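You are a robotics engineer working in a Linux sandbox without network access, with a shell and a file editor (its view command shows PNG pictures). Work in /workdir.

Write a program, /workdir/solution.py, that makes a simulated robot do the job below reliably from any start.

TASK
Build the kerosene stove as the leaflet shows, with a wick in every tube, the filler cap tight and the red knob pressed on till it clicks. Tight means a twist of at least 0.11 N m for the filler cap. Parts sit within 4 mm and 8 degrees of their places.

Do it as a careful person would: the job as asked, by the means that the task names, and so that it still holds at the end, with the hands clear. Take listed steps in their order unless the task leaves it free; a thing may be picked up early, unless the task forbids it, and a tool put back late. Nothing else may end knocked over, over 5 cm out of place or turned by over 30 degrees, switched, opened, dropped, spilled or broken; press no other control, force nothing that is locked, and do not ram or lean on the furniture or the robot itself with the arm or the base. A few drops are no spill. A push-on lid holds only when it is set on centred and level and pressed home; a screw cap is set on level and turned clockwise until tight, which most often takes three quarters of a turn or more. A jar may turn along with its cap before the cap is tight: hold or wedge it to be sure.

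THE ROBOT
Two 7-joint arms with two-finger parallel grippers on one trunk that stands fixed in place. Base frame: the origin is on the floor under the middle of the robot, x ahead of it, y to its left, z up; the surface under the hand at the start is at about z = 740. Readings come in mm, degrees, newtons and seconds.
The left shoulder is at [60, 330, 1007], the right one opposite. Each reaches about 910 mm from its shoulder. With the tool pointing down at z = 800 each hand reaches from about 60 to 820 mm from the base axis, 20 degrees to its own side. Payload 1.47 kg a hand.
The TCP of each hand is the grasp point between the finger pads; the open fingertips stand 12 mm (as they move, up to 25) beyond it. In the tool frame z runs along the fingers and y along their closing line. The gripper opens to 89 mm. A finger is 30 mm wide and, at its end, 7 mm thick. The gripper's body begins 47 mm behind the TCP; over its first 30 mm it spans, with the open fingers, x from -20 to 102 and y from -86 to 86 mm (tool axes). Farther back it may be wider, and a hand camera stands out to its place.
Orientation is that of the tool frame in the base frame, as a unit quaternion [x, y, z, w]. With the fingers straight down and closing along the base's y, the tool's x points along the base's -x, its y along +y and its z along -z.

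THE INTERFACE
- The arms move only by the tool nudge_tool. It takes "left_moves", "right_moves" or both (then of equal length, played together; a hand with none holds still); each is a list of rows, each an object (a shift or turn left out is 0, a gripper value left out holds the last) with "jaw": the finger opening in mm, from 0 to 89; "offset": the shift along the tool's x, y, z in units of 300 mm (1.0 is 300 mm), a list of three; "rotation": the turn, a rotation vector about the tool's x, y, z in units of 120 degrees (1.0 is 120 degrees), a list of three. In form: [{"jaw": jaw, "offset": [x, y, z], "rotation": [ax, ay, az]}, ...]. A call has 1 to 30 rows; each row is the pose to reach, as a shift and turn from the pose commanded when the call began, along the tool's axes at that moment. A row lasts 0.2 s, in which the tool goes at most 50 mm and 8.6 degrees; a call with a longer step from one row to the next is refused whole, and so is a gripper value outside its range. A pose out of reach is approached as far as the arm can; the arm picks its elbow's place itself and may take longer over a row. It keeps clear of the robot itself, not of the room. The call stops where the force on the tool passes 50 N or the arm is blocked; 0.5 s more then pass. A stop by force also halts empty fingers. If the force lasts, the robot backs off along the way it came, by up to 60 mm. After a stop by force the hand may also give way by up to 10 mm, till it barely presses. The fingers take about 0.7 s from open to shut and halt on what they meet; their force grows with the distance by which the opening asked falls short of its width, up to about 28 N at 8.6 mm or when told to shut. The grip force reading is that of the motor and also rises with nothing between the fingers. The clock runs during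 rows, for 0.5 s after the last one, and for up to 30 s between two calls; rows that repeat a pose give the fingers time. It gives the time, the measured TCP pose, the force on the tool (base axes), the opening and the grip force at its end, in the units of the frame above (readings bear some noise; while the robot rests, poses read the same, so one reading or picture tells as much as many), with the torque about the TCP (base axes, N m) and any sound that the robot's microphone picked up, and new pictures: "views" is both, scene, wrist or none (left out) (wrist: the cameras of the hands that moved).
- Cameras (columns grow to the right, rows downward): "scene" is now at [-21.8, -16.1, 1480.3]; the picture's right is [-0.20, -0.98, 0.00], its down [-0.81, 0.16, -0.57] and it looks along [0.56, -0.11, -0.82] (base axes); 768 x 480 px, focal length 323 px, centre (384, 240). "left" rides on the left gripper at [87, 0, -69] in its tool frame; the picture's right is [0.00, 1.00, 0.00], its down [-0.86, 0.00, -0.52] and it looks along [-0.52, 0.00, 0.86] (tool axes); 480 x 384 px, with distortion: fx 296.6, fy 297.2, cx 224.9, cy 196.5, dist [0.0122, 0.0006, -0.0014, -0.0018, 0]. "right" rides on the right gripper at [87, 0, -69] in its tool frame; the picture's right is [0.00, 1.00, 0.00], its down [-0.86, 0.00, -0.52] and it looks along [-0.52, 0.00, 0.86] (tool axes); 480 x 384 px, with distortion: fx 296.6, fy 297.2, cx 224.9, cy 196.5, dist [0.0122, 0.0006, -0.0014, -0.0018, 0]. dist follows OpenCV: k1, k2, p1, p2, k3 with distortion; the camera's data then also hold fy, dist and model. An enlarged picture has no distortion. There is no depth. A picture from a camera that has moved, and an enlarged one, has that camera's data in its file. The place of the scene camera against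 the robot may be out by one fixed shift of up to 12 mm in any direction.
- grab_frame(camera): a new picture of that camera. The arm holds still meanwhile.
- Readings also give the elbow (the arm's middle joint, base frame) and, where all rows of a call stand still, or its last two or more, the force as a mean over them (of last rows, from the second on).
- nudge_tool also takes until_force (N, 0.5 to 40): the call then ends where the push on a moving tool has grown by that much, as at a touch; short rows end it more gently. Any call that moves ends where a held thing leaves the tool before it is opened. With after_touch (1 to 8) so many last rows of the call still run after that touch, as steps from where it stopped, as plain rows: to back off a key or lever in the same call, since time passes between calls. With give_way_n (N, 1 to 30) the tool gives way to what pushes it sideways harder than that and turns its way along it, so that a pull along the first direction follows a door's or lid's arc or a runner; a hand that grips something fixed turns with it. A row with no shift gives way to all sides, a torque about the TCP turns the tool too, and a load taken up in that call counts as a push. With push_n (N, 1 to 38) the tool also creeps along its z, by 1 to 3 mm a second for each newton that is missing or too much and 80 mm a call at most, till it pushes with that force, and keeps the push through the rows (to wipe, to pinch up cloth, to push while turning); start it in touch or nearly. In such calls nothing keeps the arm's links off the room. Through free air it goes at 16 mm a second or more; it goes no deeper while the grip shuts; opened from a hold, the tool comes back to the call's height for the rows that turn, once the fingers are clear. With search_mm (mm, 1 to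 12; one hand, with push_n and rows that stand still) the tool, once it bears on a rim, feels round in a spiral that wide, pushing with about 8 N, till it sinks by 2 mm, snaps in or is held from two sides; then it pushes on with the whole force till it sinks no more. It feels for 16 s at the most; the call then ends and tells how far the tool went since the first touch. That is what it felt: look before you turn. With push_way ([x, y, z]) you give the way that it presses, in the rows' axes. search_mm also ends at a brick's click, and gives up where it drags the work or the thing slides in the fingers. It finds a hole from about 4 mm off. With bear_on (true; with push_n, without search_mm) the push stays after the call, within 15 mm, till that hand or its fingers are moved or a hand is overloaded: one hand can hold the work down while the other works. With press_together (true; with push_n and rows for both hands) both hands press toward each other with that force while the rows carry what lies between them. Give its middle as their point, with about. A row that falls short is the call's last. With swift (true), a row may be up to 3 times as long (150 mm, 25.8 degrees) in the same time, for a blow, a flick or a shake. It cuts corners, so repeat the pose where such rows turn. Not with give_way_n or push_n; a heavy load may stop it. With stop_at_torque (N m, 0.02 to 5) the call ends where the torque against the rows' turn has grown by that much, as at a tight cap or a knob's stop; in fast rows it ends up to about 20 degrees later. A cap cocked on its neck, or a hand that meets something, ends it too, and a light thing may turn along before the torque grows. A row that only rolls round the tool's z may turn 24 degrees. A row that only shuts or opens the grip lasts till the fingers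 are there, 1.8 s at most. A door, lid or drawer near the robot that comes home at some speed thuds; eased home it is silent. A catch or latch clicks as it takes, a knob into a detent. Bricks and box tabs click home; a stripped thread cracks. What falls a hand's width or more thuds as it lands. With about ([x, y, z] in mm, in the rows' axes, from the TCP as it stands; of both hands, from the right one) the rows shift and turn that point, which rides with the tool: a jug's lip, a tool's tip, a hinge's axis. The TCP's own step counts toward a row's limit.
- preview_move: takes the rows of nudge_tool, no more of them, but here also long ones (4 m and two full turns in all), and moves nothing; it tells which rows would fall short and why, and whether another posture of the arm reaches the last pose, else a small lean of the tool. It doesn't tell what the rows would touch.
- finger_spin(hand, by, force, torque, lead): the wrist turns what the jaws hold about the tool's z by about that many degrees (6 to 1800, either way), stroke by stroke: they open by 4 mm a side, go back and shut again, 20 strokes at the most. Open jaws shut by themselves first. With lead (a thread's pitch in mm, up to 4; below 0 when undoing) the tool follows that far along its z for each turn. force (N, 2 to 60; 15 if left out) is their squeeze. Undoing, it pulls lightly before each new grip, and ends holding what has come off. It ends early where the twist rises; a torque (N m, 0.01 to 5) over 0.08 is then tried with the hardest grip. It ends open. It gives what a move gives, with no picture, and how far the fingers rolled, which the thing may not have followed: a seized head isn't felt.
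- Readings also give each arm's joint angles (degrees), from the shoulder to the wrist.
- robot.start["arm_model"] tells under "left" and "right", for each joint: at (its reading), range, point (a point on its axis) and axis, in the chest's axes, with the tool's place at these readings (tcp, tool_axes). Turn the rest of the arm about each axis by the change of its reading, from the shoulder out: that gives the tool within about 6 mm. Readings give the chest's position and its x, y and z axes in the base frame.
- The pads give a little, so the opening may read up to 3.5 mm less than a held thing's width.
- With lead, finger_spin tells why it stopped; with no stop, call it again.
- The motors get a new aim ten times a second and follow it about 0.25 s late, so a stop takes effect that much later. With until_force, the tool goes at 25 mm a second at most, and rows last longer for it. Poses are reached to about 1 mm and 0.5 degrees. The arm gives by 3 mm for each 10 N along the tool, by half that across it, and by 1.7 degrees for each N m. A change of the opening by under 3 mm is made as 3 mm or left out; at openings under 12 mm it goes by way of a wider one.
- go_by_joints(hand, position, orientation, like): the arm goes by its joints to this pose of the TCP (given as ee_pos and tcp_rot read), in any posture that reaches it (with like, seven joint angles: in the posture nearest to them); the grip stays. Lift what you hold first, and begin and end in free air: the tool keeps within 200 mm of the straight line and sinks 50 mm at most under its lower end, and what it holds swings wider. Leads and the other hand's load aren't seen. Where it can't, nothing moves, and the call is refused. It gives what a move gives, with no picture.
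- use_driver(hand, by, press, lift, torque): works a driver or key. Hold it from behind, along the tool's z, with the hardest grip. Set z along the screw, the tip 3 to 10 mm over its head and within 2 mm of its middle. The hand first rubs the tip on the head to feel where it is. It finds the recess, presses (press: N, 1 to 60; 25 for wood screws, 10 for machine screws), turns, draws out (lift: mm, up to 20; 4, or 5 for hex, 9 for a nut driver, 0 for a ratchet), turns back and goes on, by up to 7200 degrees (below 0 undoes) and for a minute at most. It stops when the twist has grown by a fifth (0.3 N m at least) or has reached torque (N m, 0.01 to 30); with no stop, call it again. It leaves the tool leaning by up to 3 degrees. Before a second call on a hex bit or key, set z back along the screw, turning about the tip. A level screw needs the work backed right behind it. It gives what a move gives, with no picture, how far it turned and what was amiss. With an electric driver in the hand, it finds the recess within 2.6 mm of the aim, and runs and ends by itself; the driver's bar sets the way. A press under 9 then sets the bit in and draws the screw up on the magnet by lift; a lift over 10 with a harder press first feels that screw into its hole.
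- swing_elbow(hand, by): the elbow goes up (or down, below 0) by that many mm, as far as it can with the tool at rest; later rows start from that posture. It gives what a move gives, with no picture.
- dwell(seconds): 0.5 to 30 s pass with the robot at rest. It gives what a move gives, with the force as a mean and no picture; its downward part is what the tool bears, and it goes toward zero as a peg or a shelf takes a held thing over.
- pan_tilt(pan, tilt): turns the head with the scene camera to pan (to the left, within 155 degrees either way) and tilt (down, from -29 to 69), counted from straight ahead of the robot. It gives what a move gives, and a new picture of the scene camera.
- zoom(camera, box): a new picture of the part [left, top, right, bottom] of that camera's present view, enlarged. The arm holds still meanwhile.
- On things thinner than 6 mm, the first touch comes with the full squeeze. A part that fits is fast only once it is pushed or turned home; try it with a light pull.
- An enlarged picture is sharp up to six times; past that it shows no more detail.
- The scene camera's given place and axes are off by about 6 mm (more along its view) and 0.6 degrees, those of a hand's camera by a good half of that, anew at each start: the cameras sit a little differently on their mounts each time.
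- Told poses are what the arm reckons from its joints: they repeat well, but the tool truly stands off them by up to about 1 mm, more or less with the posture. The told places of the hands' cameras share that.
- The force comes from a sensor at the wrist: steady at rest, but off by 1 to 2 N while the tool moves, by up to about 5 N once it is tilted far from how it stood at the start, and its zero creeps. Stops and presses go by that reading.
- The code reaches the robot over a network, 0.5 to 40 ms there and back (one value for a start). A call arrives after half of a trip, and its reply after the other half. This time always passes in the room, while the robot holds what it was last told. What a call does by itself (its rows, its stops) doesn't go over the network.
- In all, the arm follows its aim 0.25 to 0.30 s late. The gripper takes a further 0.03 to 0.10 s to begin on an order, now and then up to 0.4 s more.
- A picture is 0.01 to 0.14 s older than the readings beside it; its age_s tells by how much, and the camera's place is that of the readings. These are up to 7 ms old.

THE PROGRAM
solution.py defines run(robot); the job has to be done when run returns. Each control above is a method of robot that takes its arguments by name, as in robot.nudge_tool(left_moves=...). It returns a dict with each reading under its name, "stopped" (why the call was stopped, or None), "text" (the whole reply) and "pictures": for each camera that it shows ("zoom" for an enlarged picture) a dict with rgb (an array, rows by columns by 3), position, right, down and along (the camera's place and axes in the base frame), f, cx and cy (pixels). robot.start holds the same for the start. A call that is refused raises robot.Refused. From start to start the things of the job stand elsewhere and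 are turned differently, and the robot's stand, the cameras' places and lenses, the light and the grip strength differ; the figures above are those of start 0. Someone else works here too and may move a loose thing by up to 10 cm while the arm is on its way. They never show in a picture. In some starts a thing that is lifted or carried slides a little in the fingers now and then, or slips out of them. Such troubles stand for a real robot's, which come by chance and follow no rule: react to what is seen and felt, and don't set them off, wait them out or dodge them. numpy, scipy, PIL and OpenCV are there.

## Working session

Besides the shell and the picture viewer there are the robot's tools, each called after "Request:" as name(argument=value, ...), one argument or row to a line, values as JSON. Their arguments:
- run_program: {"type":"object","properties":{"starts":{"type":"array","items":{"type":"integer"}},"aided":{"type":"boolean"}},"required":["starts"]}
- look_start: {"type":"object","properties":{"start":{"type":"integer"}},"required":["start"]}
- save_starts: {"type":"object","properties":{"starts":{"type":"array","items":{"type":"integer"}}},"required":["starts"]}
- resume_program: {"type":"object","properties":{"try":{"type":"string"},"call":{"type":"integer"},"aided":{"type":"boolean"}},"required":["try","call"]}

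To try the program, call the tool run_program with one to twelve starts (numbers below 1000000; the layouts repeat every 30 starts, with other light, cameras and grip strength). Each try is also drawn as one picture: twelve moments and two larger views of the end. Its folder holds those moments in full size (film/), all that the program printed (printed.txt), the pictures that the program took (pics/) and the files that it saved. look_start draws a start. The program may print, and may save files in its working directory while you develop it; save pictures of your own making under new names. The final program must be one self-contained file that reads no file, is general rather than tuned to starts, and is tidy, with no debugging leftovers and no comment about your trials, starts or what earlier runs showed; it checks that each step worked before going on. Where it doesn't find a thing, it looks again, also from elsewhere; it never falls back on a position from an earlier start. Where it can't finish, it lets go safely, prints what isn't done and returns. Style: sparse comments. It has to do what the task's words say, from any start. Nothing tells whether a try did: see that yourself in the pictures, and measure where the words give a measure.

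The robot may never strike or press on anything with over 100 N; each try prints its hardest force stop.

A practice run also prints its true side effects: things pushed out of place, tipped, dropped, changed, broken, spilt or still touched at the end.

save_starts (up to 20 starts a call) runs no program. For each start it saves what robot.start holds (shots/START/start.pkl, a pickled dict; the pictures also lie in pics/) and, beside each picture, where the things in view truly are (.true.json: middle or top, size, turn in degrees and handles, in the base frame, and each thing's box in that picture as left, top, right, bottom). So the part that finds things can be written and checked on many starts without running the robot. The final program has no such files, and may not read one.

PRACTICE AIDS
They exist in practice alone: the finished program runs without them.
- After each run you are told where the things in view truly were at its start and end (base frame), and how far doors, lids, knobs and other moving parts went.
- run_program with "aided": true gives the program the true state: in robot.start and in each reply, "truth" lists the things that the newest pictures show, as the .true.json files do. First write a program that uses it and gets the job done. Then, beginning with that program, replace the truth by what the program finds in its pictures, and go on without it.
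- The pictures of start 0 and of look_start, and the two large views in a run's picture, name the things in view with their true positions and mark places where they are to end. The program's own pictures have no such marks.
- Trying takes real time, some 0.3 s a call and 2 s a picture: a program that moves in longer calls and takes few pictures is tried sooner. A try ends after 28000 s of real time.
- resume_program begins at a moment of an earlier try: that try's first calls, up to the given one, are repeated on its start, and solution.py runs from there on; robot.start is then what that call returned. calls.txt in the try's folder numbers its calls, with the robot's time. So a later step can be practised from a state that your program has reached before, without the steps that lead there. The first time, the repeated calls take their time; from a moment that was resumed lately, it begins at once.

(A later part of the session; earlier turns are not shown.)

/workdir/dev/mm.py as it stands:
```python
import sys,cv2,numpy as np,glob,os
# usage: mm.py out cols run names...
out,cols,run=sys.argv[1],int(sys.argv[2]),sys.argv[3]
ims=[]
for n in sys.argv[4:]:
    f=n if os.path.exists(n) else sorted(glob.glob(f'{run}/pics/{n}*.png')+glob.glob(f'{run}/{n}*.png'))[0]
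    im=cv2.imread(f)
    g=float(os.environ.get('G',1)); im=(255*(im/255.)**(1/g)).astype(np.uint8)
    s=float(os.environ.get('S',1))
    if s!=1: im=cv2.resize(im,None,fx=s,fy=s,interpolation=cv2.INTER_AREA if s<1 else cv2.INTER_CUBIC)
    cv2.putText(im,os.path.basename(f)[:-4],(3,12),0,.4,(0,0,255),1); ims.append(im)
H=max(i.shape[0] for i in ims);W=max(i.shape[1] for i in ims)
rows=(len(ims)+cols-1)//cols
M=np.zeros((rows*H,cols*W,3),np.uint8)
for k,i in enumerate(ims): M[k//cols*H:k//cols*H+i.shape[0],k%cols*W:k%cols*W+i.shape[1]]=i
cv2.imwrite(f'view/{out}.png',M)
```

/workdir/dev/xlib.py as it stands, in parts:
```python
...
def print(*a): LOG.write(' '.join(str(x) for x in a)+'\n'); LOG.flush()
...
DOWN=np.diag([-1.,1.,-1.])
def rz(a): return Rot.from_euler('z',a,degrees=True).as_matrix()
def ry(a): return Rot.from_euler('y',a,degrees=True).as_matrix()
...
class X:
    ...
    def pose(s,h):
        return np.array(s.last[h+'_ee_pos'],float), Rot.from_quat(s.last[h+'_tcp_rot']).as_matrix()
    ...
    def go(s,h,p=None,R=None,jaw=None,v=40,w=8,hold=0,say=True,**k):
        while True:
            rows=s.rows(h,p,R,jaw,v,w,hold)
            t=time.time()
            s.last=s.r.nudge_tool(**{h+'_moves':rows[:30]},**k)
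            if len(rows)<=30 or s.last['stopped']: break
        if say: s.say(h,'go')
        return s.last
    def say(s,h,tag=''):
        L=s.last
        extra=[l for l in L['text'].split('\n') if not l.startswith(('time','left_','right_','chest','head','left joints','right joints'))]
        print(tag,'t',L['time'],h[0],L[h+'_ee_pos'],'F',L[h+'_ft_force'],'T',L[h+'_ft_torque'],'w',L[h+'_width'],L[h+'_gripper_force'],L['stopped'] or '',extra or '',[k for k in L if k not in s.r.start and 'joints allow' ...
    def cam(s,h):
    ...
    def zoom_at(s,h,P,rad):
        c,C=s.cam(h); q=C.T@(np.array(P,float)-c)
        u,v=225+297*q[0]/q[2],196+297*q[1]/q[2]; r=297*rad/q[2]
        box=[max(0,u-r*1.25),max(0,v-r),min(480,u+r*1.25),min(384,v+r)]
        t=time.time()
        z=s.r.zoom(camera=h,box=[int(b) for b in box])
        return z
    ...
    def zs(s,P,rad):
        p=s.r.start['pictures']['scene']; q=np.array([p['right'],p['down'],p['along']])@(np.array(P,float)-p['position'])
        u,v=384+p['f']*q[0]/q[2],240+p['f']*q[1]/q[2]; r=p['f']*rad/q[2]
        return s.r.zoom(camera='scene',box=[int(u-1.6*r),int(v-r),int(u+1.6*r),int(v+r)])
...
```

View /workdir/view/a.png

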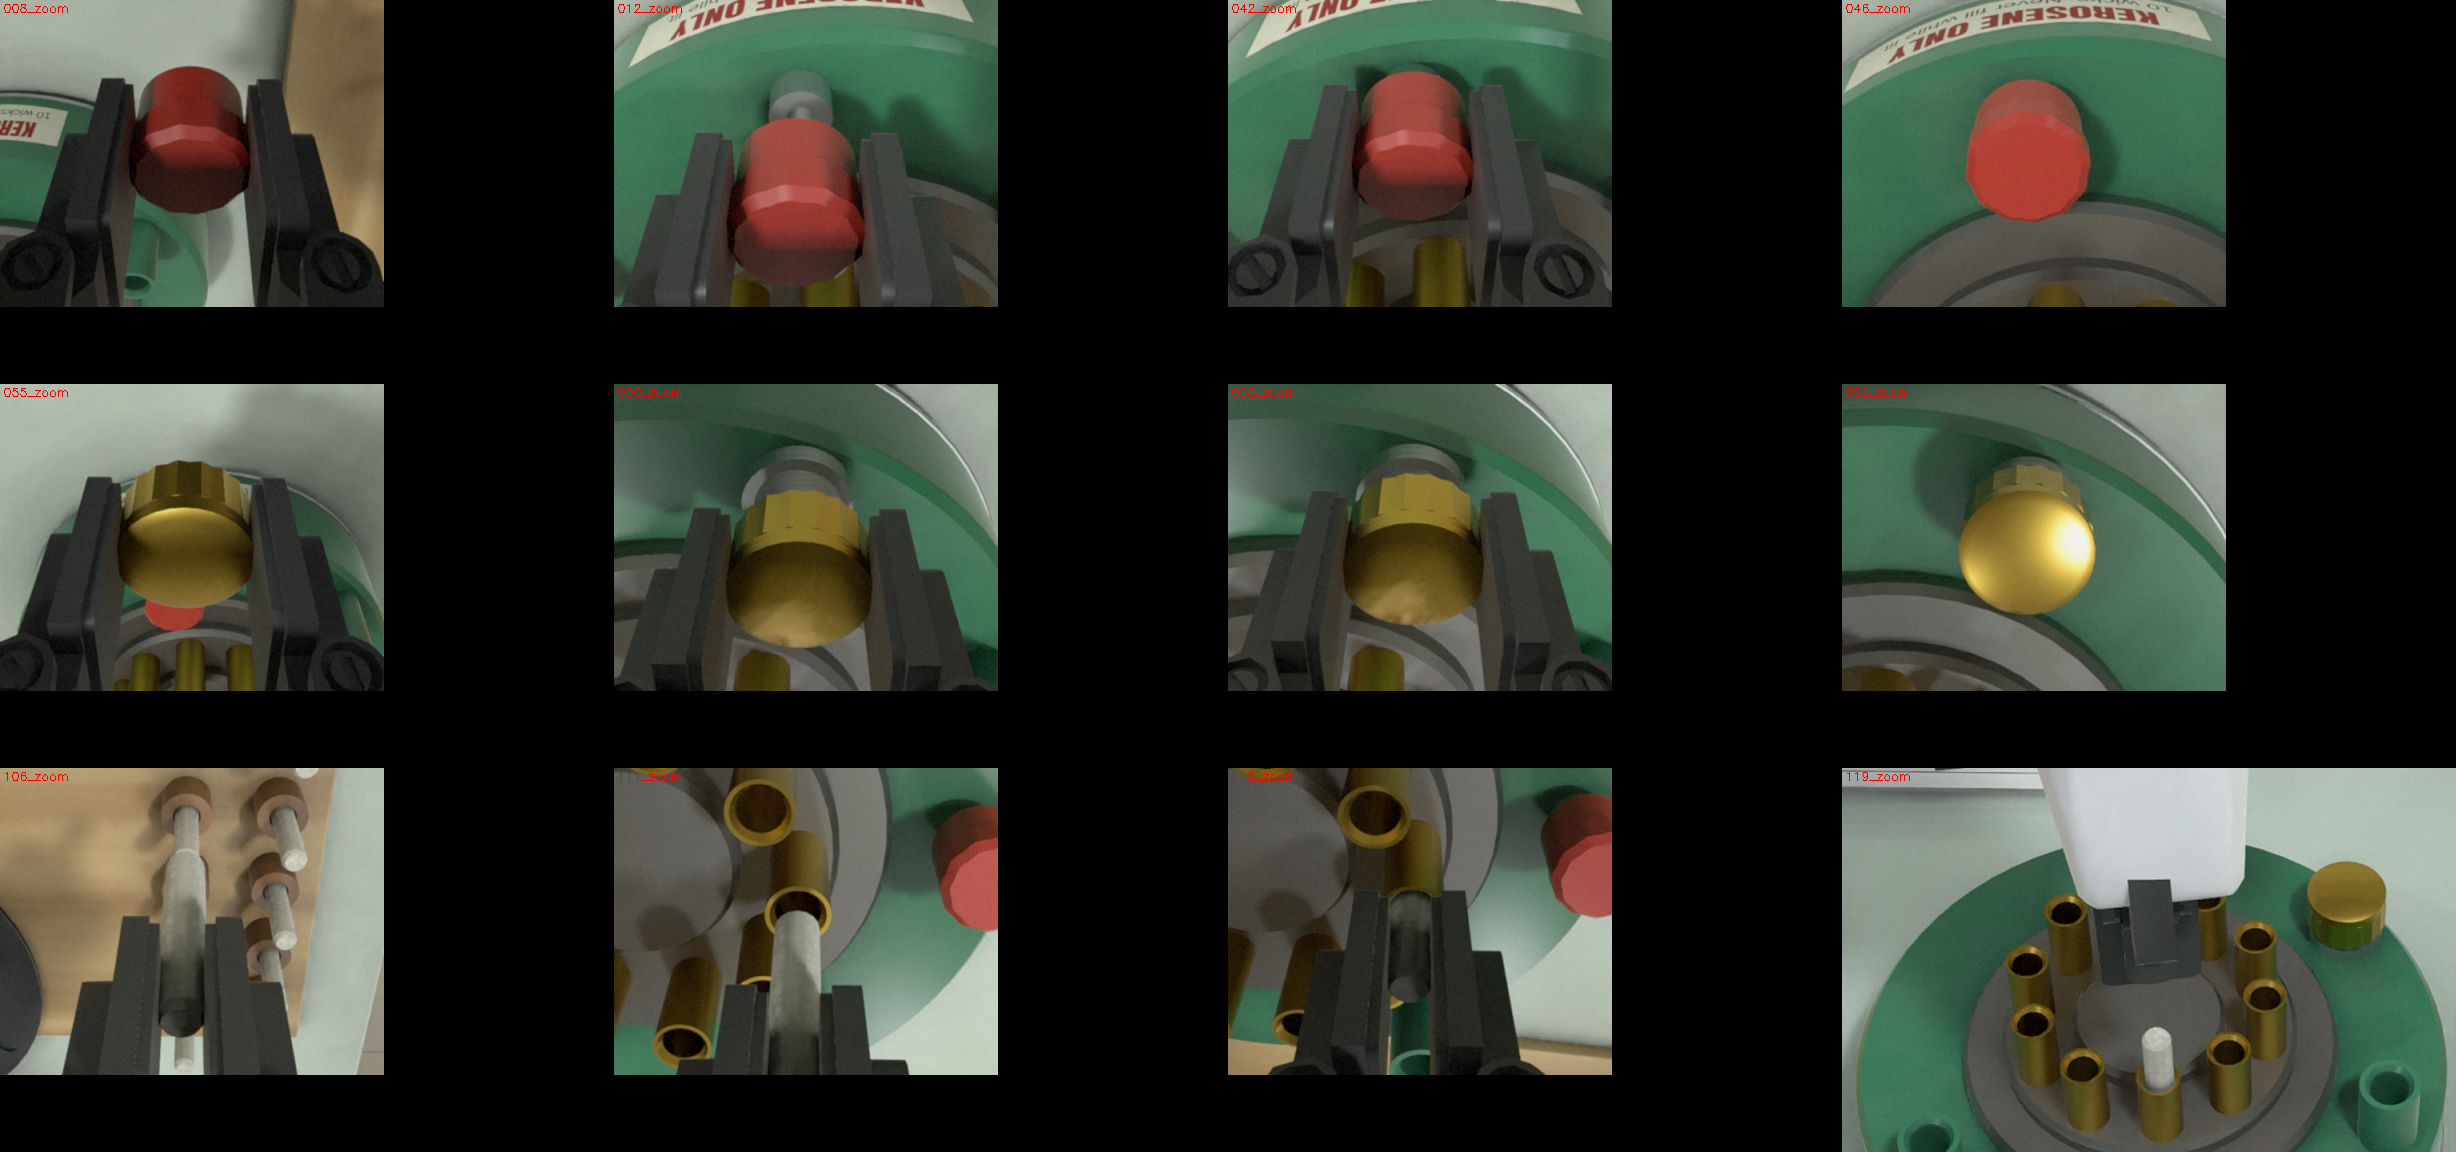

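View /workdir/view/b.png

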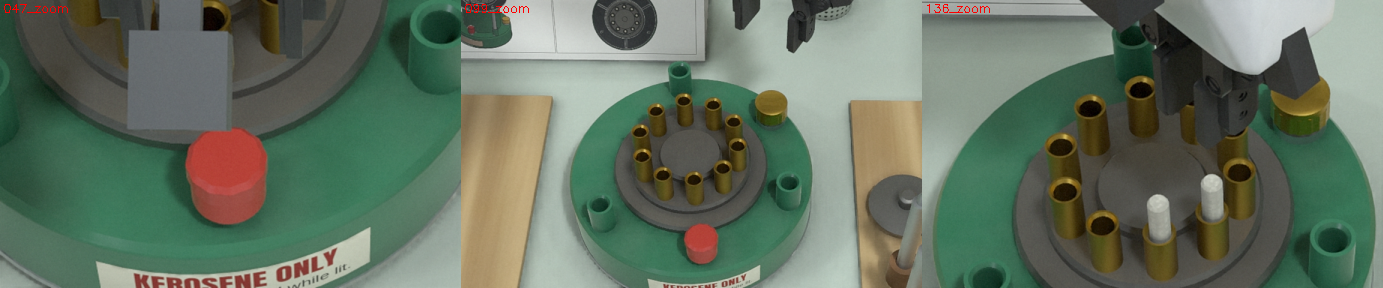

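```bash
cd /workdir; tail -3 runs/008_start1/calls.txt; python3 - <<'E'
s=open('dev/xlib.py').read()
s+='''
    def sm(s,h,p,R=None,jaw=None,v=40,w=8,hold=2,**k):
        p0,R0=s.pose(h); p=p0 if p is None else np.array(p,float); R=R0 if R is None else R
        d=R0.T@(p-p0); rv=Rot.from_matrix(R0.T@R).as_rotvec(degrees=True)
        n=min(28,int(np.ceil(1.58*max(np.linalg.norm(d)/v,np.linalg.norm(rv)/w)))+1)
        f=list((1-np.cos(np.pi*np.arange(1,n+1)/n))/2)+[1]*hold
        rows=[dict(offset=list(d*t/300),rotation=list(rv*t/120),**({} if jaw is None else {'jaw':jaw})) for t in f]
        s.last=s.r.nudge_tool(**{h+'_moves':rows},**k)
        p1,R1=s.pose(h); s.say(h,'sm err %s %s'%((p1-p).round(1),Rot.from_matrix(R1@R.T).as_rotvec(degrees=True).round(1)))
    def fine(s,h,p,R=None,**k):
        s.sm(h,p,R,**k); s.sm(h,p,R)
    def dw(s,h): s.last=s.r.dwell(seconds=.5); s.say(h,'dwell')
'''
s=s.replace(",[k for k in L if k not in s.r.start and 'joints allow' not in k] or '')",")").replace("L['stopped'] or '',extra","extra")
s=s.replace("p=s.r.start['pictures']['scene'];","p=s.scene=getattr(s,'scene',None) or s.r.grab_frame(camera='scene')['pictures']['scene'];")
open('dev/xlib.py','w').write(s)
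E
cat dev/xlib.py > solution.py; cat >> solution.py <<'E'
def run(robot):
    x=X(robot); T=np.array([476,61.7,740]); h='left'; x.dw(h)
    def tp(r,a,z): return T+[r*np.cos(np.radians(a-171)),r*np.sin(np.radians(a-171)),z]
    print('KNOB')
    x.sm(h,tp(94,0,200),rz(90)@DOWN,jaw=0); x.fine(h,tp(94,0,89+24+3))
    for n in (10,16,22,28,34,38):
        x.last=robot.nudge_tool(left_moves=[{}]*8,push_n=n); x.say(h,'push %d'%n)
    x.sm(h,tp(94,0,200),jaw=0)
    print('CAP')
    x.sm(h,tp(94,120,200),rz(150)@DOWN,jaw=44); x.fine(h,tp(94,120,92))
    x.go(h,jaw=0,hold=3)
    for k in range(3):
        for j in range(5):
            x.last=robot.nudge_tool(left_moves=[{'rotation':[0,0,8*i/120]} for i in (1,2,3,4,4)],push_n=4,stop_at_torque=0.2); x.say(h,'turn')
            if x.last['stopped']: break
        if x.last['stopped']: break
        x.go(h,jaw=42,hold=2); x.fine(h,tp(94,120,92),rz(150)@DOWN); x.go(h,jaw=0,hold=3)
    x.dw(h)
    for j in range(4):
        x.last=robot.nudge_tool(left_moves=[{'rotation':[0,0,1/120]} ]*3); x.say(h,'more')
    x.go(h,jaw=42,hold=2); x.sm(h,tp(94,120,220)); x.zoom_at(h,tp(94,120,75),35); x.zs(tp(0,0,80),130)
    x.sm(h,[350,350,1050],rz(90)@DOWN)
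    h='right'
    print('INNER')
    R=rz(-160)@DOWN@ry(20)
    x.sm(h,[550,-200,1000],rz(-100)@DOWN); x.sm(h,[650,-100,950],R); x.sm(h,[754,-74,900],R,jaw=89); x.fine(h,[754,-74,825],R); x.go(h,jaw=0,hold=4); x.sm(h,[754,-74,980]); x.dw(h)
    x.r.grab_frame(camera=h)
    x.sm(h,tp(0,0,250),R); x.fine(h,tp(0,0,79+85+5)); x.r.grab_frame(camera=h); x.zoom_at(h,tp(0,0,120),70)
    x.go(h,x.pose(h)[0]-[0,0,20],v=1,until_force=4); x.go(h,jaw=85,hold=3); x.sm(h,tp(0,0,280)); x.zoom_at(h,tp(0,0,130),80)
    print('SPREADER')
    R=rz(-90)@DOWN
    x.sm(h,[463,-140,1000],R,jaw=30); x.fine(h,[463,-140,749+13+24.3]); x.go(h,jaw=0,hold=3); x.sm(h,[463,-140,1000]); x.dw(h); x.r.grab_frame(camera=h)
    x.sm(h,tp(0,0,260)); x.zs(tp(0,0,220),60); x.fine(h,tp(0,0,156+37.3+5)); x.r.grab_frame(camera=h)
    x.go(h,x.pose(h)[0]-[0,0,20],v=1,until_force=4); x.go(h,jaw=30,hold=3); x.sm(h,tp(0,0,280)); x.zoom_at(h,tp(0,0,150),80)
    print('SHIELD first (test only)')
    R=rz(-90)@DOWN
    x.sm(h,[493-72.3,-308,1020],R,jaw=20); x.fine(h,[493-72.3,-308,864-25+24]); x.go(h,jaw=0,hold=3); x.sm(h,[493-72.3,-308,1060],v=25); x.dw(h); x.r.grab_frame(camera=h); x.zs([493,-308,1000],120)
    x.sm(h,tp(0,0,320)-[72.3,0,0],v=25); x.r.grab_frame(camera=h);  x.fine(h,tp(0,0,63+114+10)-[72.3,0,0],v=15); x.r.grab_frame(camera=h)
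    x.go(h,x.pose(h)[0]-[0,0,25],v=1,until_force=4); x.go(h,jaw=12,hold=3); x.sm(h,tp(0,0,300)-[72.3,0,0]); x.r.grab_frame(camera=h)
    print('LEGS')
    for k,a in enumerate((60,180,300)):
        P=np.array([390-45*k,-130,0]); R=rz(-90)@DOWN
        x.sm(h,P+[0,0,1050],R,jaw=24); x.fine(h,P+[0,0,874-20+24.3]); x.go(h,jaw=0,hold=3); x.sm(h,P+[0,0,1090]); x.dw(h); x.r.grab_frame(camera=h)
        R=rz([-111,-171,-51][k])@DOWN
        x.sm(h,tp(94,a,350),R); x.fine(h,tp(94,a,85+129.3+5),R); x.r.grab_frame(camera=h)
        x.go(h,x.pose(h)[0]-[0,0,45],v=1.5,until_force=4); x.go(h,jaw=22,hold=3); x.sm(h,tp(94,a,320))
    x.sm(h,[400,-300,1060],rz(-60)@DOWN); x.zs(tp(0,0,120),150)
    print('RING'); h='left'
    R=rz(90)@DOWN
    P=np.array([526-64,452,0])
    x.sm(h,P+[0,0,900],R,jaw=20); x.fine(h,P+[0,0,749+4.5+24]); x.go(h,jaw=0,hold=3); x.sm(h,P+[0,0,850],v=15); x.dw(h); x.r.grab_frame(camera=h); x.zs([526,452,830],130)
    x.sm(h,P+[0,0,1020],v=25); x.dw(h); x.r.grab_frame(camera=h); x.zs([526,452,1000],130)
E
```

```text
113 150.0 s nudge_tool
114 150.0 s zoom
115 150.0 s zoom
```

Request:
resume_program(
  try="runs/008_start1",
  call=133,
)

```text
refused: call: 1 to 115 in that try
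```

```bash
cd /workdir; d=$(ls -d runs/* | tail -1); echo $d; cut -c1-200 $d/log.txt | sed 's/  */ /g; s/, /,/g'; ls $d/pics | grep png | sed 's/_zoom.png//' | tr '\n' ' '
```

```text
runs/008_start1
go t 2.0 r [400.3,-330.2,1050.1] F [0.0,-0.3,0.3] T [0.04,0.0,0.0] w 88.7 0.1 
KNOB
go t 4.1 l [262.1,163.2,900.1] F [0.1,0.1,0.4] T [-0.01,0.01,-0.01] w 45.2 0.0 
go t 6.7 l [263.2,163.1,769.9] F [0.2,0.0,0.3] T [0.0,0.04,-0.01] w 45.2 0.0 
go t 8.2 l [263.0,163.0,769.9] F [0.2,0.4,0.4] T [-0.07,0.04,0.0] w 27.5 27.6 ['left_mean force','right_mean force']
go t 9.6 l [262.2,164.5,899.7] F [-0.2,-0.4,-0.4] T [0.04,0.0,0.0] w 27.5 28.2 
go t 12.5 l [383.4,46.5,853.2] F [-0.2,0.3,-0.2] T [-0.05,-0.02,0.0] w 27.5 28.1 
step t 14.5 l [383.3,46.5,851.0] F [0.1,0.1,0.1] T [-0.02,0.03,0.0] w 27.5 28.0 ['left_mean force','right_mean force']
step t 16.5 l [383.6,46.6,849.1] F [0.1,0.3,0.1] T [-0.04,0.01,-0.01] w 27.5 28.3 ['left_mean force','right_mean force']
step t 18.4 l [383.5,46.4,846.9] F [0.0,0.1,0.1] T [-0.03,0.01,-0.01] w 27.5 28.0 ['left_mean force','right_mean force']
step t 20.4 l [383.3,46.5,845.1] F [0.1,0.1,0.2] T [-0.02,0.01,0.0] w 27.5 27.7 ['left_mean force','right_mean force']
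step t 22.4 l [383.6,46.7,842.9] F [0.8,0.5,-0.2] T [0.0,-0.01,0.0] w 27.5 27.8 ['left_mean force','right_mean force']
step t 24.4 l [383.4,46.6,840.8] F [-0.2,0.5,0.0] T [-0.05,-0.05,0.0] w 27.5 28.1 ['left_mean force','right_mean force']
step t 26.4 l [383.4,46.6,838.8] F [0.5,0.2,-0.1] T [-0.02,0.04,-0.01] w 27.5 27.8 ['left_mean force','right_mean force']
step t 28.3 l [383.7,47.0,836.7] F [0.5,0.9,0.0] T [-0.04,0.0,0.0] w 27.5 27.8 ['left_mean force','right_mean force']
step t 30.3 l [383.5,47.0,836.4] F [1.5,1.1,3.1] T [0.0,-0.04,-0.01] w 27.5 28.3 ['left_mean force','right_mean force']
step t 32.3 l [384.0,46.7,836.2] F [-1.0,2.9,9.1] T [0.02,0.02,-0.01] w 27.5 27.5 ['left_mean force','right_mean force']
step t 34.3 l [384.2,46.5,836.0] F [-1.5,5.2,14.1] T [0.05,0.08,-0.01] w 27.5 28.0 ['left_mean force','right_mean force']
step t 36.3 l [383.7,47.0,835.2] F [-3.6,8.2,18.4] T [0.1,0.09,0.01] w 27.5 28.2 ['left_mean force','right_mean force']
go t 38.5 l [383.7,47.1,835.3] F [0.2,0.1,0.4] T [-0.02,0.02,0.0] w 40.5 0.0 ['left_mean force','right_mean force']
go t 39.7 l [382.6,46.7,934.1] F [-0.1,0.2,0.0] T [-0.03,-0.02,-0.01] w 40.5 0.0 
CAP
go t 41.1 l [264.4,52.6,900.2] F [0.1,0.5,0.3] T [-0.06,0.02,0.0] w 48.3 0.1 
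go t 43.8 l [264.0,51.3,767.9] F [0.2,0.2,0.1] T [-0.02,0.04,0.0] w 48.3 0.0 
go t 45.5 l [265.1,51.5,768.1] F [-0.2,0.4,0.6] T [-0.04,-0.02,-0.01] w 29.9 27.9 ['left_mean force','right_mean force']
go t 47.1 l [263.8,52.4,919.7] F [0.1,0.0,-0.2] T [-0.01,0.02,-0.01] w 29.9 27.9 
go t 51.5 l [534.5,-13.8,920.4] F [0.2,0.2,0.0] T [-0.04,0.03,0.0] w 29.9 27.8 
go t 53.6 l [534.6,-11.7,844.7] F [0.2,0.1,0.1] T [-0.03,0.03,-0.01] w 29.9 27.8 
go t 56.0 l [535.0,-11.7,839.1] F [0.3,0.2,0.6] T [-0.06,0.02,-0.01] w 29.9 27.9 stopped in row 9 (left hand): the force on the tool changed by as much as was asked; the commanded pose now lies 
dwell t 57.0 l [535.0,-11.7,839.1] F [0.1,0.3,0.3] T [-0.05,0.0,-0.01] w 29.9 27.6 ['left_mean force','right_mean force']
turn t 58.6 l [535.1,-11.8,838.1] F [1.0,-0.7,3.1] T [-0.02,-0.01,0.0] w 29.9 28.1 
turn t 60.2 l [535.0,-12.9,838.4] F [-0.3,-1.6,4.9] T [-0.02,0.08,0.01] w 29.9 28.1 
turn t 61.8 l [534.0,-13.6,838.2] F [-2.1,-1.3,5.4] T [0.02,0.14,0.02] w 29.9 27.8 
turn t 63.3 l [534.4,-12.5,838.5] F [-3.6,1.4,6.1] T [0.03,0.13,0.04] w 29.9 28.4 
turn t 64.9 l [534.9,-12.5,838.9] F [-2.2,0.2,5.0] T [0.03,0.09,0.02] w 29.9 27.8 
go t 66.7 l [535.1,-12.4,838.8] F [0.1,0.1,0.0] T [-0.03,0.01,-0.01] w 42.2 0.1 ['left_mean force','right_mean force']
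go t 71.4 l [534.2,-12.0,835.5] F [0.0,0.0,0.5] T [-0.01,0.0,-0.01] w 42.2 0.0 
go t 73.0 l [535.2,-11.2,835.7] F [-1.0,2.6,1.4] T [0.0,0.01,-0.01] w 30.9 27.7 ['left_mean force','right_mean force']
turn t 74.6 l [535.1,-11.2,835.4] F [-1.9,2.3,3.7] T [0.04,0.04,0.01] w 30.9 27.9 
turn t 76.2 l [535.0,-11.2,835.0] F [-2.8,3.5,5.2] T [0.0,0.05,0.01] w 30.3 28.3 
turn t 77.7 l [534.9,-11.2,834.7] F [-3.3,3.6,5.7] T [-0.01,0.03,-0.01] w 30.3 27.9 
turn t 79.3 l [535.0,-11.1,834.3] F [-2.8,2.9,5.1] T [0.06,0.09,0.0] w 30.3 28.0 
turn t 80.9 l [535.0,-11.0,834.0] F [-1.8,2.7,3.5] T [-0.02,0.04,0.01] w 30.3 27.7 
go t 82.7 l [535.0,-11.0,834.0] F [0.1,0.1,-0.1] T [-0.02,0.01,-0.01] w 41.5 0.1 ['left_mean force','right_mean force']
go t 87.2 l [535.0,-11.6,832.3] F [0.2,0.5,0.5] T [-0.08,0.02,-0.01] w 41.5 0.0 
go t 89.0 l [535.3,-11.2,832.4] F [0.9,1.3,0.4] T [-0.03,-0.03,0.01] w 30.9 28.1 ['left_mean force','right_mean force']
turn t 90.6 l [535.2,-11.4,832.1] F [-0.8,2.2,3.3] T [-0.07,0.08,0.01] w 30.3 28.3 
turn t 92.1 l [535.0,-11.5,831.8] F [-1.3,2.3,5.4] T [0.0,0.11,0.02] w 30.3 27.9 
turn t 93.7 l [534.7,-12.0,831.4] F [-1.2,1.9,3.5] T [-0.03,0.07,0.01] w 30.3 28.2 
turn t 95.3 l [534.6,-11.9,831.1] F [-1.3,1.8,5.3] T [0.03,0.1,0.03] w 30.3 28.1 
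turn t 96.8 l [534.6,-11.5,830.6] F [-1.2,2.2,5.3] T [-0.01,0.06,0.03] w 30.3 27.6 
go t 98.6 l [534.6,-11.5,830.7] F [0.0,0.2,0.3] T [-0.04,0.0,0.0] w 41.5 0.0 ['left_mean force','right_mean force']
go t 103.3 l [535.0,-11.4,828.3] F [0.0,0.4,0.0] T [-0.07,0.01,0.01] w 41.5 0.0 
go t 104.9 l [535.1,-11.2,828.2] F [0.1,0.0,0.3] T [-0.02,0.0,0.0] w 30.3 28.0 ['left_mean force','right_mean force']
dwell t 105.9 l [535.1,-11.2,828.2] F [0.3,0.0,0.3] T [-0.03,0.04,-0.02] w 30.3 27.4 ['left_mean force','right_mean force']
go t 107.3 l [535.1,-11.2,828.2] F [0.0,0.2,0.3] T [-0.05,0.01,0.01] w 42.5 0.1 ['left_mean force','right_mean force']
go t 108.5 l [534.7,-10.6,939.2] F [0.0,0.5,-0.2] T [-0.1,0.01,-0.01] w 42.5 0.0 
WICK
go t 111.2 l [336.8,294.0,930.2] F [-0.1,-0.3,0.2] T [0.01,-0.03,0.0] w 22.4 0.0 
go t 113.5 l [337.0,295.5,812.8] F [0.1,0.4,0.5] T [-0.07,0.03,0.0] w 22.4 0.0 
go t 115.1 l [337.0,295.5,812.8] F [0.1,0.2,0.2] T [-0.04,0.02,0.0] w 9.9 28.0 ['left_mean force','right_mean force']
go t 116.3 l [337.3,294.0,930.9] F [0.4,0.0,0.4] T [0.0,0.05,-0.02] w 9.9 28.1 
go t 119.1 l [432.3,55.7,929.6] F [0.0,0.2,-0.4] T [-0.02,0.0,0.01] w 9.9 28.3 
go t 121.9 l [433.0,54.9,909.7] F [0.2,0.1,0.4] T [-0.03,0.02,0.01] w 9.9 27.7 
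go t 124.8 l [433.1,55.1,897.3] F [0.3,0.3,0.5] T [-0.05,0.03,0.0] w 9.9 27.9 
go t 130.7 l [432.9,54.9,874.8] F [0.2,0.5,0.6] T [-0.03,0.04,0.01] w 9.9 27.7 stopped in row 27 (left hand): the force on the tool changed by as much as was asked; the commanded pose now lies o
go t 132.1 l [432.9,54.9,874.8] F [0.3,0.5,0.1] T [-0.07,0.04,0.01] w 16.7 0.1 ['left_mean force','right_mean force']
go t 133.1 l [432.9,54.4,940.4] F [-0.1,0.4,0.4] T [-0.07,-0.01,0.0] w 16.7 0.1 
go t 135.1 l [293.8,295.5,929.1] F [0.0,0.3,0.1] T [-0.04,-0.01,0.0] w 21.8 0.0 
go t 137.4 l [295.6,294.8,813.9] F [0.5,0.2,0.3] T [-0.05,0.05,0.0] w 21.8 0.0 
go t 139.2 l [295.7,294.7,813.1] F [-0.1,0.2,0.3] T [-0.04,-0.03,0.0] w 9.9 28.1 ['left_mean force','right_mean force']
go t 140.3 l [293.9,295.3,930.4] F [0.0,0.5,0.6] T [-0.09,-0.03,0.0] w 9.9 28.0 
go t 142.5 l [445.9,29.6,930.4] F [0.4,0.4,0.2] T [-0.09,0.03,0.0] w 9.9 28.1 
go t 144.5 l [444.3,30.2,909.3] F [-0.1,0.4,0.1] T [-0.07,-0.03,0.0] w 9.9 27.3 
go t 147.7 l [444.7,30.2,897.5] F [0.1,0.3,0.3] T [-0.07,0.02,0.0] w 9.9 27.9 
go t 149.0 l [444.7,30.2,897.5] F [0.2,0.5,0.3] T [-0.09,0.02,0.0] w 16.7 0.1 ['left_mean force','right_mean force']
go t 150.0 l [444.4,30.8,940.3] F [0.0,0.1,0.1] T [-0.03,-0.02,0.0] w 16.7 0.0 
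000_left.png 000_right.png 000_scene.png 008 012 013 042 043 046 047 055 060 063 098 099 106 111 115 118 119 126 130 135 136 
```

Request:
resume_program(
  try="runs/008_start1",
  call=115,
)

```text
start 1: the program ran to its end; ended at 443 s after 154 calls; force stops 0; side effects: stove ring is still touched; picture: runs/009_start1/film.png
truly, at the start (base frame, mm): stove tank middle [476.0, 62.0, 790.0], turned -81.0 degrees; wick middle [295.0, 455.0, 776.0], turned -90.0 degrees; wick middle [295.0, 415.0, 776.0], turned -90.0 degrees; wick middle [295.0, 375.0, 776.0], turned -90.0 degrees; wick middle [295.0, 335.0, 776.0], turned -90.0 degrees; wick middle [295.0, 295.0, 776.0], turned -90.0 degrees; wick middle [337.0, 455.0, 776.0], turned -90.0 degrees; wick middle [337.0, 415.0, 776.0], turned -90.0 degrees; wick middle [337.0, 375.0, 776.0], turned -90.0 degrees; wick middle [337.0, 335.0, 776.0], turned -90.0 degrees; wick middle [337.0, 295.0, 776.0], turned -90.0 degrees; inner sleeve middle [754.0, -74.0, 782.0], turned 17.0 degrees; outer sleeve middle [298.0, -350.0, 797.0], turned 171.0 degrees; heat shield middle [493.0, -308.0, 806.0], turned 175.0 degrees; flame spreader middle [463.0, -140.0, 762.0], turned -90.0 degrees; stove leg middle [300.0, -130.0, 818.0], turned -90.0 degrees
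truly, at the end (base frame, mm): stove tank middle [477.0, 61.0, 790.0], turned -81.0 degrees; wick middle [295.0, 455.0, 776.0], turned -90.0 degrees; wick middle [295.0, 415.0, 776.0], turned -90.0 degrees; wick middle [295.0, 375.0, 776.0], turned -90.0 degrees; wick middle [295.0, 335.0, 776.0], turned -90.0 degrees; wick middle [337.0, 455.0, 776.0], turned -90.0 degrees; wick middle [337.0, 415.0, 776.0], turned -90.0 degrees; wick middle [337.0, 375.0, 776.0], turned -90.0 degrees; wick middle [337.0, 335.0, 776.0], turned -90.0 degrees; inner sleeve middle [477.0, 62.0, 853.0], turned 17.0 degrees; outer sleeve middle [298.0, -350.0, 797.0], turned 171.0 degrees; heat shield middle [476.0, 61.0, 852.0], turned 175.0 degrees; flame spreader middle [477.0, 62.0, 901.0], turned -90.0 degrees; stove leg middle [417.0, 135.0, 864.0], turned -51.0 degrees; stove leg middle [570.0, 77.0, 864.0], turned -171.0 degrees; stove leg middle [442.0, -27.0, 864.0], turned -111.0 degrees
```

```bash
cd /workdir; cat > dev/lg.sh <<'E'
#!/bin/bash
d=${1:-$(ls -d runs/* | tail -1)}; sed 's/  */ /g; s/, /,/g; s/stopped in row [0-9]* ([a-z]* hand): the force on the tool changed[^"]*/TOUCH/' $d/log.txt | cut -c1-230
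E
chmod +x dev/lg.sh; dev/lg.sh | grep -v '^sm' ; dev/lg.sh | grep '^sm' | sed 's/ t .*//' | head -24 | paste - - -;  ls runs/009_start1/pics | grep png | sed 's/_zoom.png//' | tr '\n' ' '
```

```text
dwell t 151.0 l [444.5,30.8,940.1] F [-0.4,0.5,0.2] T [-0.07,-0.07,0.0] w 16.7 0.0 
KNOB
push 10 t 159.5 l [383.1,47.1,852.1] F [-3.3,3.6,9.6] T [0.04,0.08,0.0] w 0.0 22.0 
push 16 t 161.7 l [383.2,47.0,852.0] F [-5.6,5.9,16.1] T [0.08,0.15,0.0] w 0.0 22.8 
push 22 t 163.9 l [383.4,46.9,852.0] F [-7.1,7.3,20.5] T [0.16,0.19,-0.01] w 0.0 21.6 
push 28 t 166.1 l [383.8,46.3,852.2] F [-10.2,10.6,29.3] T [0.21,0.26,0.0] w 0.0 21.7 
push 34 t 168.2 l [383.9,46.1,852.1] F [-9.9,10.0,33.9] T [0.25,0.3,0.01] w 0.0 22.5 
push 38 t 170.4 l [384.1,45.9,852.1] F [-12.2,11.8,38.7] T [0.3,0.28,0.0] w 0.0 21.9 
CAP
go t 181.1 l [534.8,-11.4,831.8] F [-0.3,0.6,0.2] T [-0.11,-0.04,-0.03] w 30.3 28.7 
turn t 182.6 l [535.2,-11.0,831.5] F [-1.8,1.5,3.9] T [-0.08,0.0,0.01] w 30.3 27.9 
turn t 184.2 l [535.5,-10.8,831.0] F [-1.4,1.7,4.0] T [-0.08,0.05,0.01] w 30.3 27.9 
turn t 185.8 l [535.9,-10.9,830.7] F [0.0,0.6,4.6] T [0.0,0.1,0.01] w 29.9 27.3 
turn t 187.3 l [536.4,-11.6,830.5] F [1.2,0.1,3.2] T [0.05,0.03,0.01] w 29.9 27.9 
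turn t 188.9 l [536.3,-12.1,830.2] F [1.7,-0.6,2.9] T [-0.06,-0.01,0.01] w 29.9 28.1 
go t 190.3 l [535.4,-11.0,828.1] F [0.0,0.2,0.3] T [-0.04,0.0,-0.01] w 42.5 0.1 
go t 200.0 l [534.8,-11.7,831.8] F [0.1,0.8,0.3] T [-0.08,-0.04,0.02] w 30.9 27.7 
turn t 201.6 l [535.1,-11.4,831.5] F [-1.3,1.5,3.2] T [-0.01,-0.02,0.01] w 30.9 28.1 
turn t 203.1 l [535.7,-11.1,831.6] F [-0.8,1.0,3.5] T [-0.02,0.02,0.02] w 30.9 28.1 
turn t 204.7 l [536.0,-11.2,831.2] F [0.6,0.9,4.6] T [0.0,0.02,0.02] w 30.9 27.9 
turn t 206.3 l [536.1,-11.7,830.8] F [0.6,1.4,5.0] T [0.0,-0.06,0.02] w 30.9 27.6 
turn t 207.8 l [536.3,-12.2,830.5] F [1.4,-0.3,4.2] T [-0.13,-0.05,0.02] w 30.9 27.8 
go t 209.6 l [536.3,-12.2,830.5] F [0.0,0.3,0.2] T [-0.06,0.0,0.0] w 42.2 0.0 
go t 219.1 l [535.1,-11.8,831.8] F [-0.8,-0.2,0.1] T [-0.13,-0.03,-0.02] w 29.9 28.1 
turn t 220.7 l [535.2,-11.6,831.5] F [-1.5,1.0,3.5] T [-0.09,0.07,0.01] w 29.9 28.2 
turn t 222.3 l [535.5,-11.4,831.3] F [-1.2,0.3,3.5] T [-0.06,0.07,0.11] w 29.9 28.1 
turn t 223.6 l [535.7,-11.3,830.8] F [0.4,-0.2,0.5] T [-0.09,-0.02,-0.09] w 29.9 27.2 ['stopped in row 4 (left hand): the torque grew by the amount asked; the commanded pose is now the measured one']
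dwell t 224.6 l [535.8,-11.3,830.8] F [0.0,-0.6,0.4] T [-0.05,-0.01,-0.06] w 29.9 28.2 
more t 225.8 l [535.8,-11.3,830.8] F [-0.3,0.0,0.3] T [-0.06,-0.01,0.12] w 29.9 27.6 
more t 226.9 l [535.8,-11.3,830.8] F [-0.4,0.0,0.1] T [-0.06,-0.04,0.31] w 29.9 27.9 
more t 228.1 l [535.9,-11.1,830.8] F [0.1,0.3,0.2] T [-0.07,-0.04,0.37] w 29.9 28.1 
more t 229.3 l [536.0,-11.0,830.8] F [0.0,0.6,0.3] T [-0.09,-0.01,0.34] w 29.9 27.7 
go t 230.6 l [535.9,-11.0,830.8] F [-0.2,0.3,0.6] T [-0.05,-0.03,0.0] w 42.5 0.0 
INNER
go t 252.7 r [753.6,-74.2,825.7] F [0.1,1.0,-0.1] T [-0.14,0.01,-0.03] w 62.9 28.1 
dwell t 256.2 r [753.7,-74.1,979.8] F [0.1,0.7,-0.6] T [-0.11,0.0,-0.02] w 62.9 28.1 
go t 267.2 r [476.2,62.1,896.8] F [0.1,1.0,0.0] T [-0.11,-0.03,-0.04] w 62.9 28.1 ["TOUCH"]
go t 268.8 r [476.2,62.1,896.8] F [-0.1,0.9,-0.2] T [-0.13,-0.03,-0.03] w 84.7 0.0 
SPREADER
go t 281.2 r [463.0,-139.4,787.2] F [1.0,1.1,2.5] T [-0.06,0.01,0.0] w 17.7 27.9 
dwell t 285.2 r [463.7,-140.4,998.3] F [-0.1,0.4,-0.4] T [-0.06,-0.02,0.01] w 17.7 28.4 
go t 295.1 r [476.1,62.3,926.3] F [0.1,0.4,0.6] T [-0.04,-0.04,0.01] w 17.7 28.4 ["TOUCH"]
go t 296.7 r [476.2,61.2,926.4] F [0.1,0.3,0.2] T [-0.04,0.0,0.01] w 29.9 0.0 
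SHIELD first (test only)
go t 308.4 r [421.5,-307.7,862.8] F [-0.4,0.3,0.1] T [-0.04,-0.02,0.0] w 3.7 25.5 
dwell t 313.1 r [419.1,-308.4,1060.3] F [0.0,0.4,-1.9] T [-0.05,0.14,0.01] w 3.7 25.6 
go t 329.6 r [404.1,61.6,909.3] F [0.7,0.3,-1.9] T [-0.03,0.03,0.03] w 3.7 25.6 ["TOUCH"]
go t 331.1 r [404.1,61.6,909.3] F [-0.1,0.3,0.2] T [-0.04,-0.01,0.01] w 11.9 0.1 
LEGS
go t 341.8 r [390.7,-130.3,878.0] F [0.0,0.5,0.1] T [-0.07,0.0,0.01] w 13.9 28.3 
dwell t 345.8 r [389.6,-129.7,1090.6] F [0.2,0.4,-0.5] T [-0.06,0.04,0.0] w 13.9 27.8 
go t 357.7 r [442.5,-26.8,924.4] F [0.0,0.3,0.1] T [-0.06,0.0,0.01] w 13.9 27.9 ["TOUCH"]
go t 359.3 r [442.5,-26.8,924.4] F [0.1,0.4,0.0] T [-0.05,0.01,0.0] w 21.8 0.1 
go t 369.6 r [345.0,-130.3,878.5] F [0.2,0.4,0.0] T [-0.05,0.03,0.0] w 13.9 28.2 
dwell t 373.5 r [344.9,-130.2,1090.2] F [0.2,0.5,-0.3] T [-0.07,0.03,0.01] w 13.9 27.9 
go t 386.8 r [569.3,76.7,924.5] F [0.5,-0.3,0.6] T [-0.17,-0.02,0.01] w 13.9 27.6 ["TOUCH"]
go t 388.4 r [569.1,76.9,924.4] F [0.1,0.4,0.1] T [-0.05,0.01,0.0] w 21.8 0.2 
go t 400.9 r [300.0,-130.2,878.7] F [0.1,0.3,-0.1] T [-0.04,0.02,0.01] w 13.9 28.1 
dwell t 404.8 r [299.8,-129.8,1089.7] F [0.2,0.3,-0.4] T [-0.04,0.03,0.01] w 13.9 27.7 
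go t 418.2 r [416.9,135.1,924.9] F [-0.1,0.5,0.4] T [-0.06,-0.03,0.01] w 13.9 27.7 ["TOUCH"]
go t 419.7 r [416.9,135.1,924.9] F [-0.2,0.4,0.0] T [-0.05,-0.03,0.01] w 21.8 0.2 
RING
go t 435.0 l [461.9,452.4,777.3] F [-0.4,0.8,0.2] T [-0.23,-0.02,0.03] w 5.1 27.0 
dwell t 438.9 l [461.5,451.8,851.1] F [-0.1,0.7,-2.4] T [-0.1,0.17,0.0] w 5.1 27.1 
dwell t 443.3 l [462.3,451.7,1019.1] F [-0.2,0.5,-2.6] T [-0.09,0.16,0.01] w 5.1 27.3 
sm err [ 0.6 -0.3 0.3] [-0.2 0. 0.2]	sm err [-0.5 0.2 -0.6] [ 0.2 0.2 -0. ]	sm err [-0.4 0.1 -0.4] [-0.1 -0.1 0. ]
sm err [ -0.8 1.1 -17.9] [-0. 0.2 0. ]	sm err [-0.4 -0.1 0.1] [-0.2 0.1 -0.3]	sm err [0.3 0.3 0.3] [0. 0. 0.]
sm err [-0.1 -0. -0.8] [0. 0. 0.]	sm err [-0.4 -0.4 -0.2] [ 0.2 -0.1 -0. ]	sm err [-0.4 -0.3 -0.3] [ 0.2 -0.2 0.1]
sm err [-1.4 0.8 -2.5] [-0.2 0.1 0.5]	sm err [ 0. -0.1 -0.2] [ 0.4 0. -0.1]	sm err [-0.3 -0. -0.2] [0. 0. 0.]
sm err [-0.1 0.6 -0.5] [-0.2 -0.3 -0.3]	sm err [ 0. 0.4 -0.2] [-0.2 0. 0. ]	sm err [-0.2 -0.4 0.4] [0.1 0. 0.1]
sm err [ 0.3 0. -0.1] [0.1 0. 0.1]	sm err [0.4 0.2 0.2] [-0. -0.2 -0.5]	sm err [-0.5 -0.2 0.4] [-0.1 0.2 0.1]
sm err [-0.3 -0.1 -0.3] [0. 0. 0.]	sm err [ 0.4 -0.3 -1. ] [ 0. -0.4 0.2]	sm err [-0.5 -0.2 0.3] [ 0. 0. -0.1]
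sm err [-0.3 -0.5 -0.7] [0. 0. 0.]	sm err [0.1 0.3 0. ] [0. 0. 0.]	sm err [-0.4 -0.6 0.4] [-0.2 -0. -0.2]
137 189 190_scene.png 191 202_right.png 207_right.png 208 212 220_right.png 222 226_right.png 230 238_right.png 239 241_right.png 245_right.png 249_right.png 257_right.png 261_right.png 272_right.png 277_right.png 288_right.png 292_right.png 298 305_left.png 306 309_left.png 310 
```

```bash
cd /workdir; G=1.4 python3 dev/mm.py a 4 runs/009_start1 207 226 238 245 261 277 305 212; G=1.4 S=0.65 python3 dev/mm.py b 4 runs/009_start1 222 239 298 310
```

```text
(no output)
```

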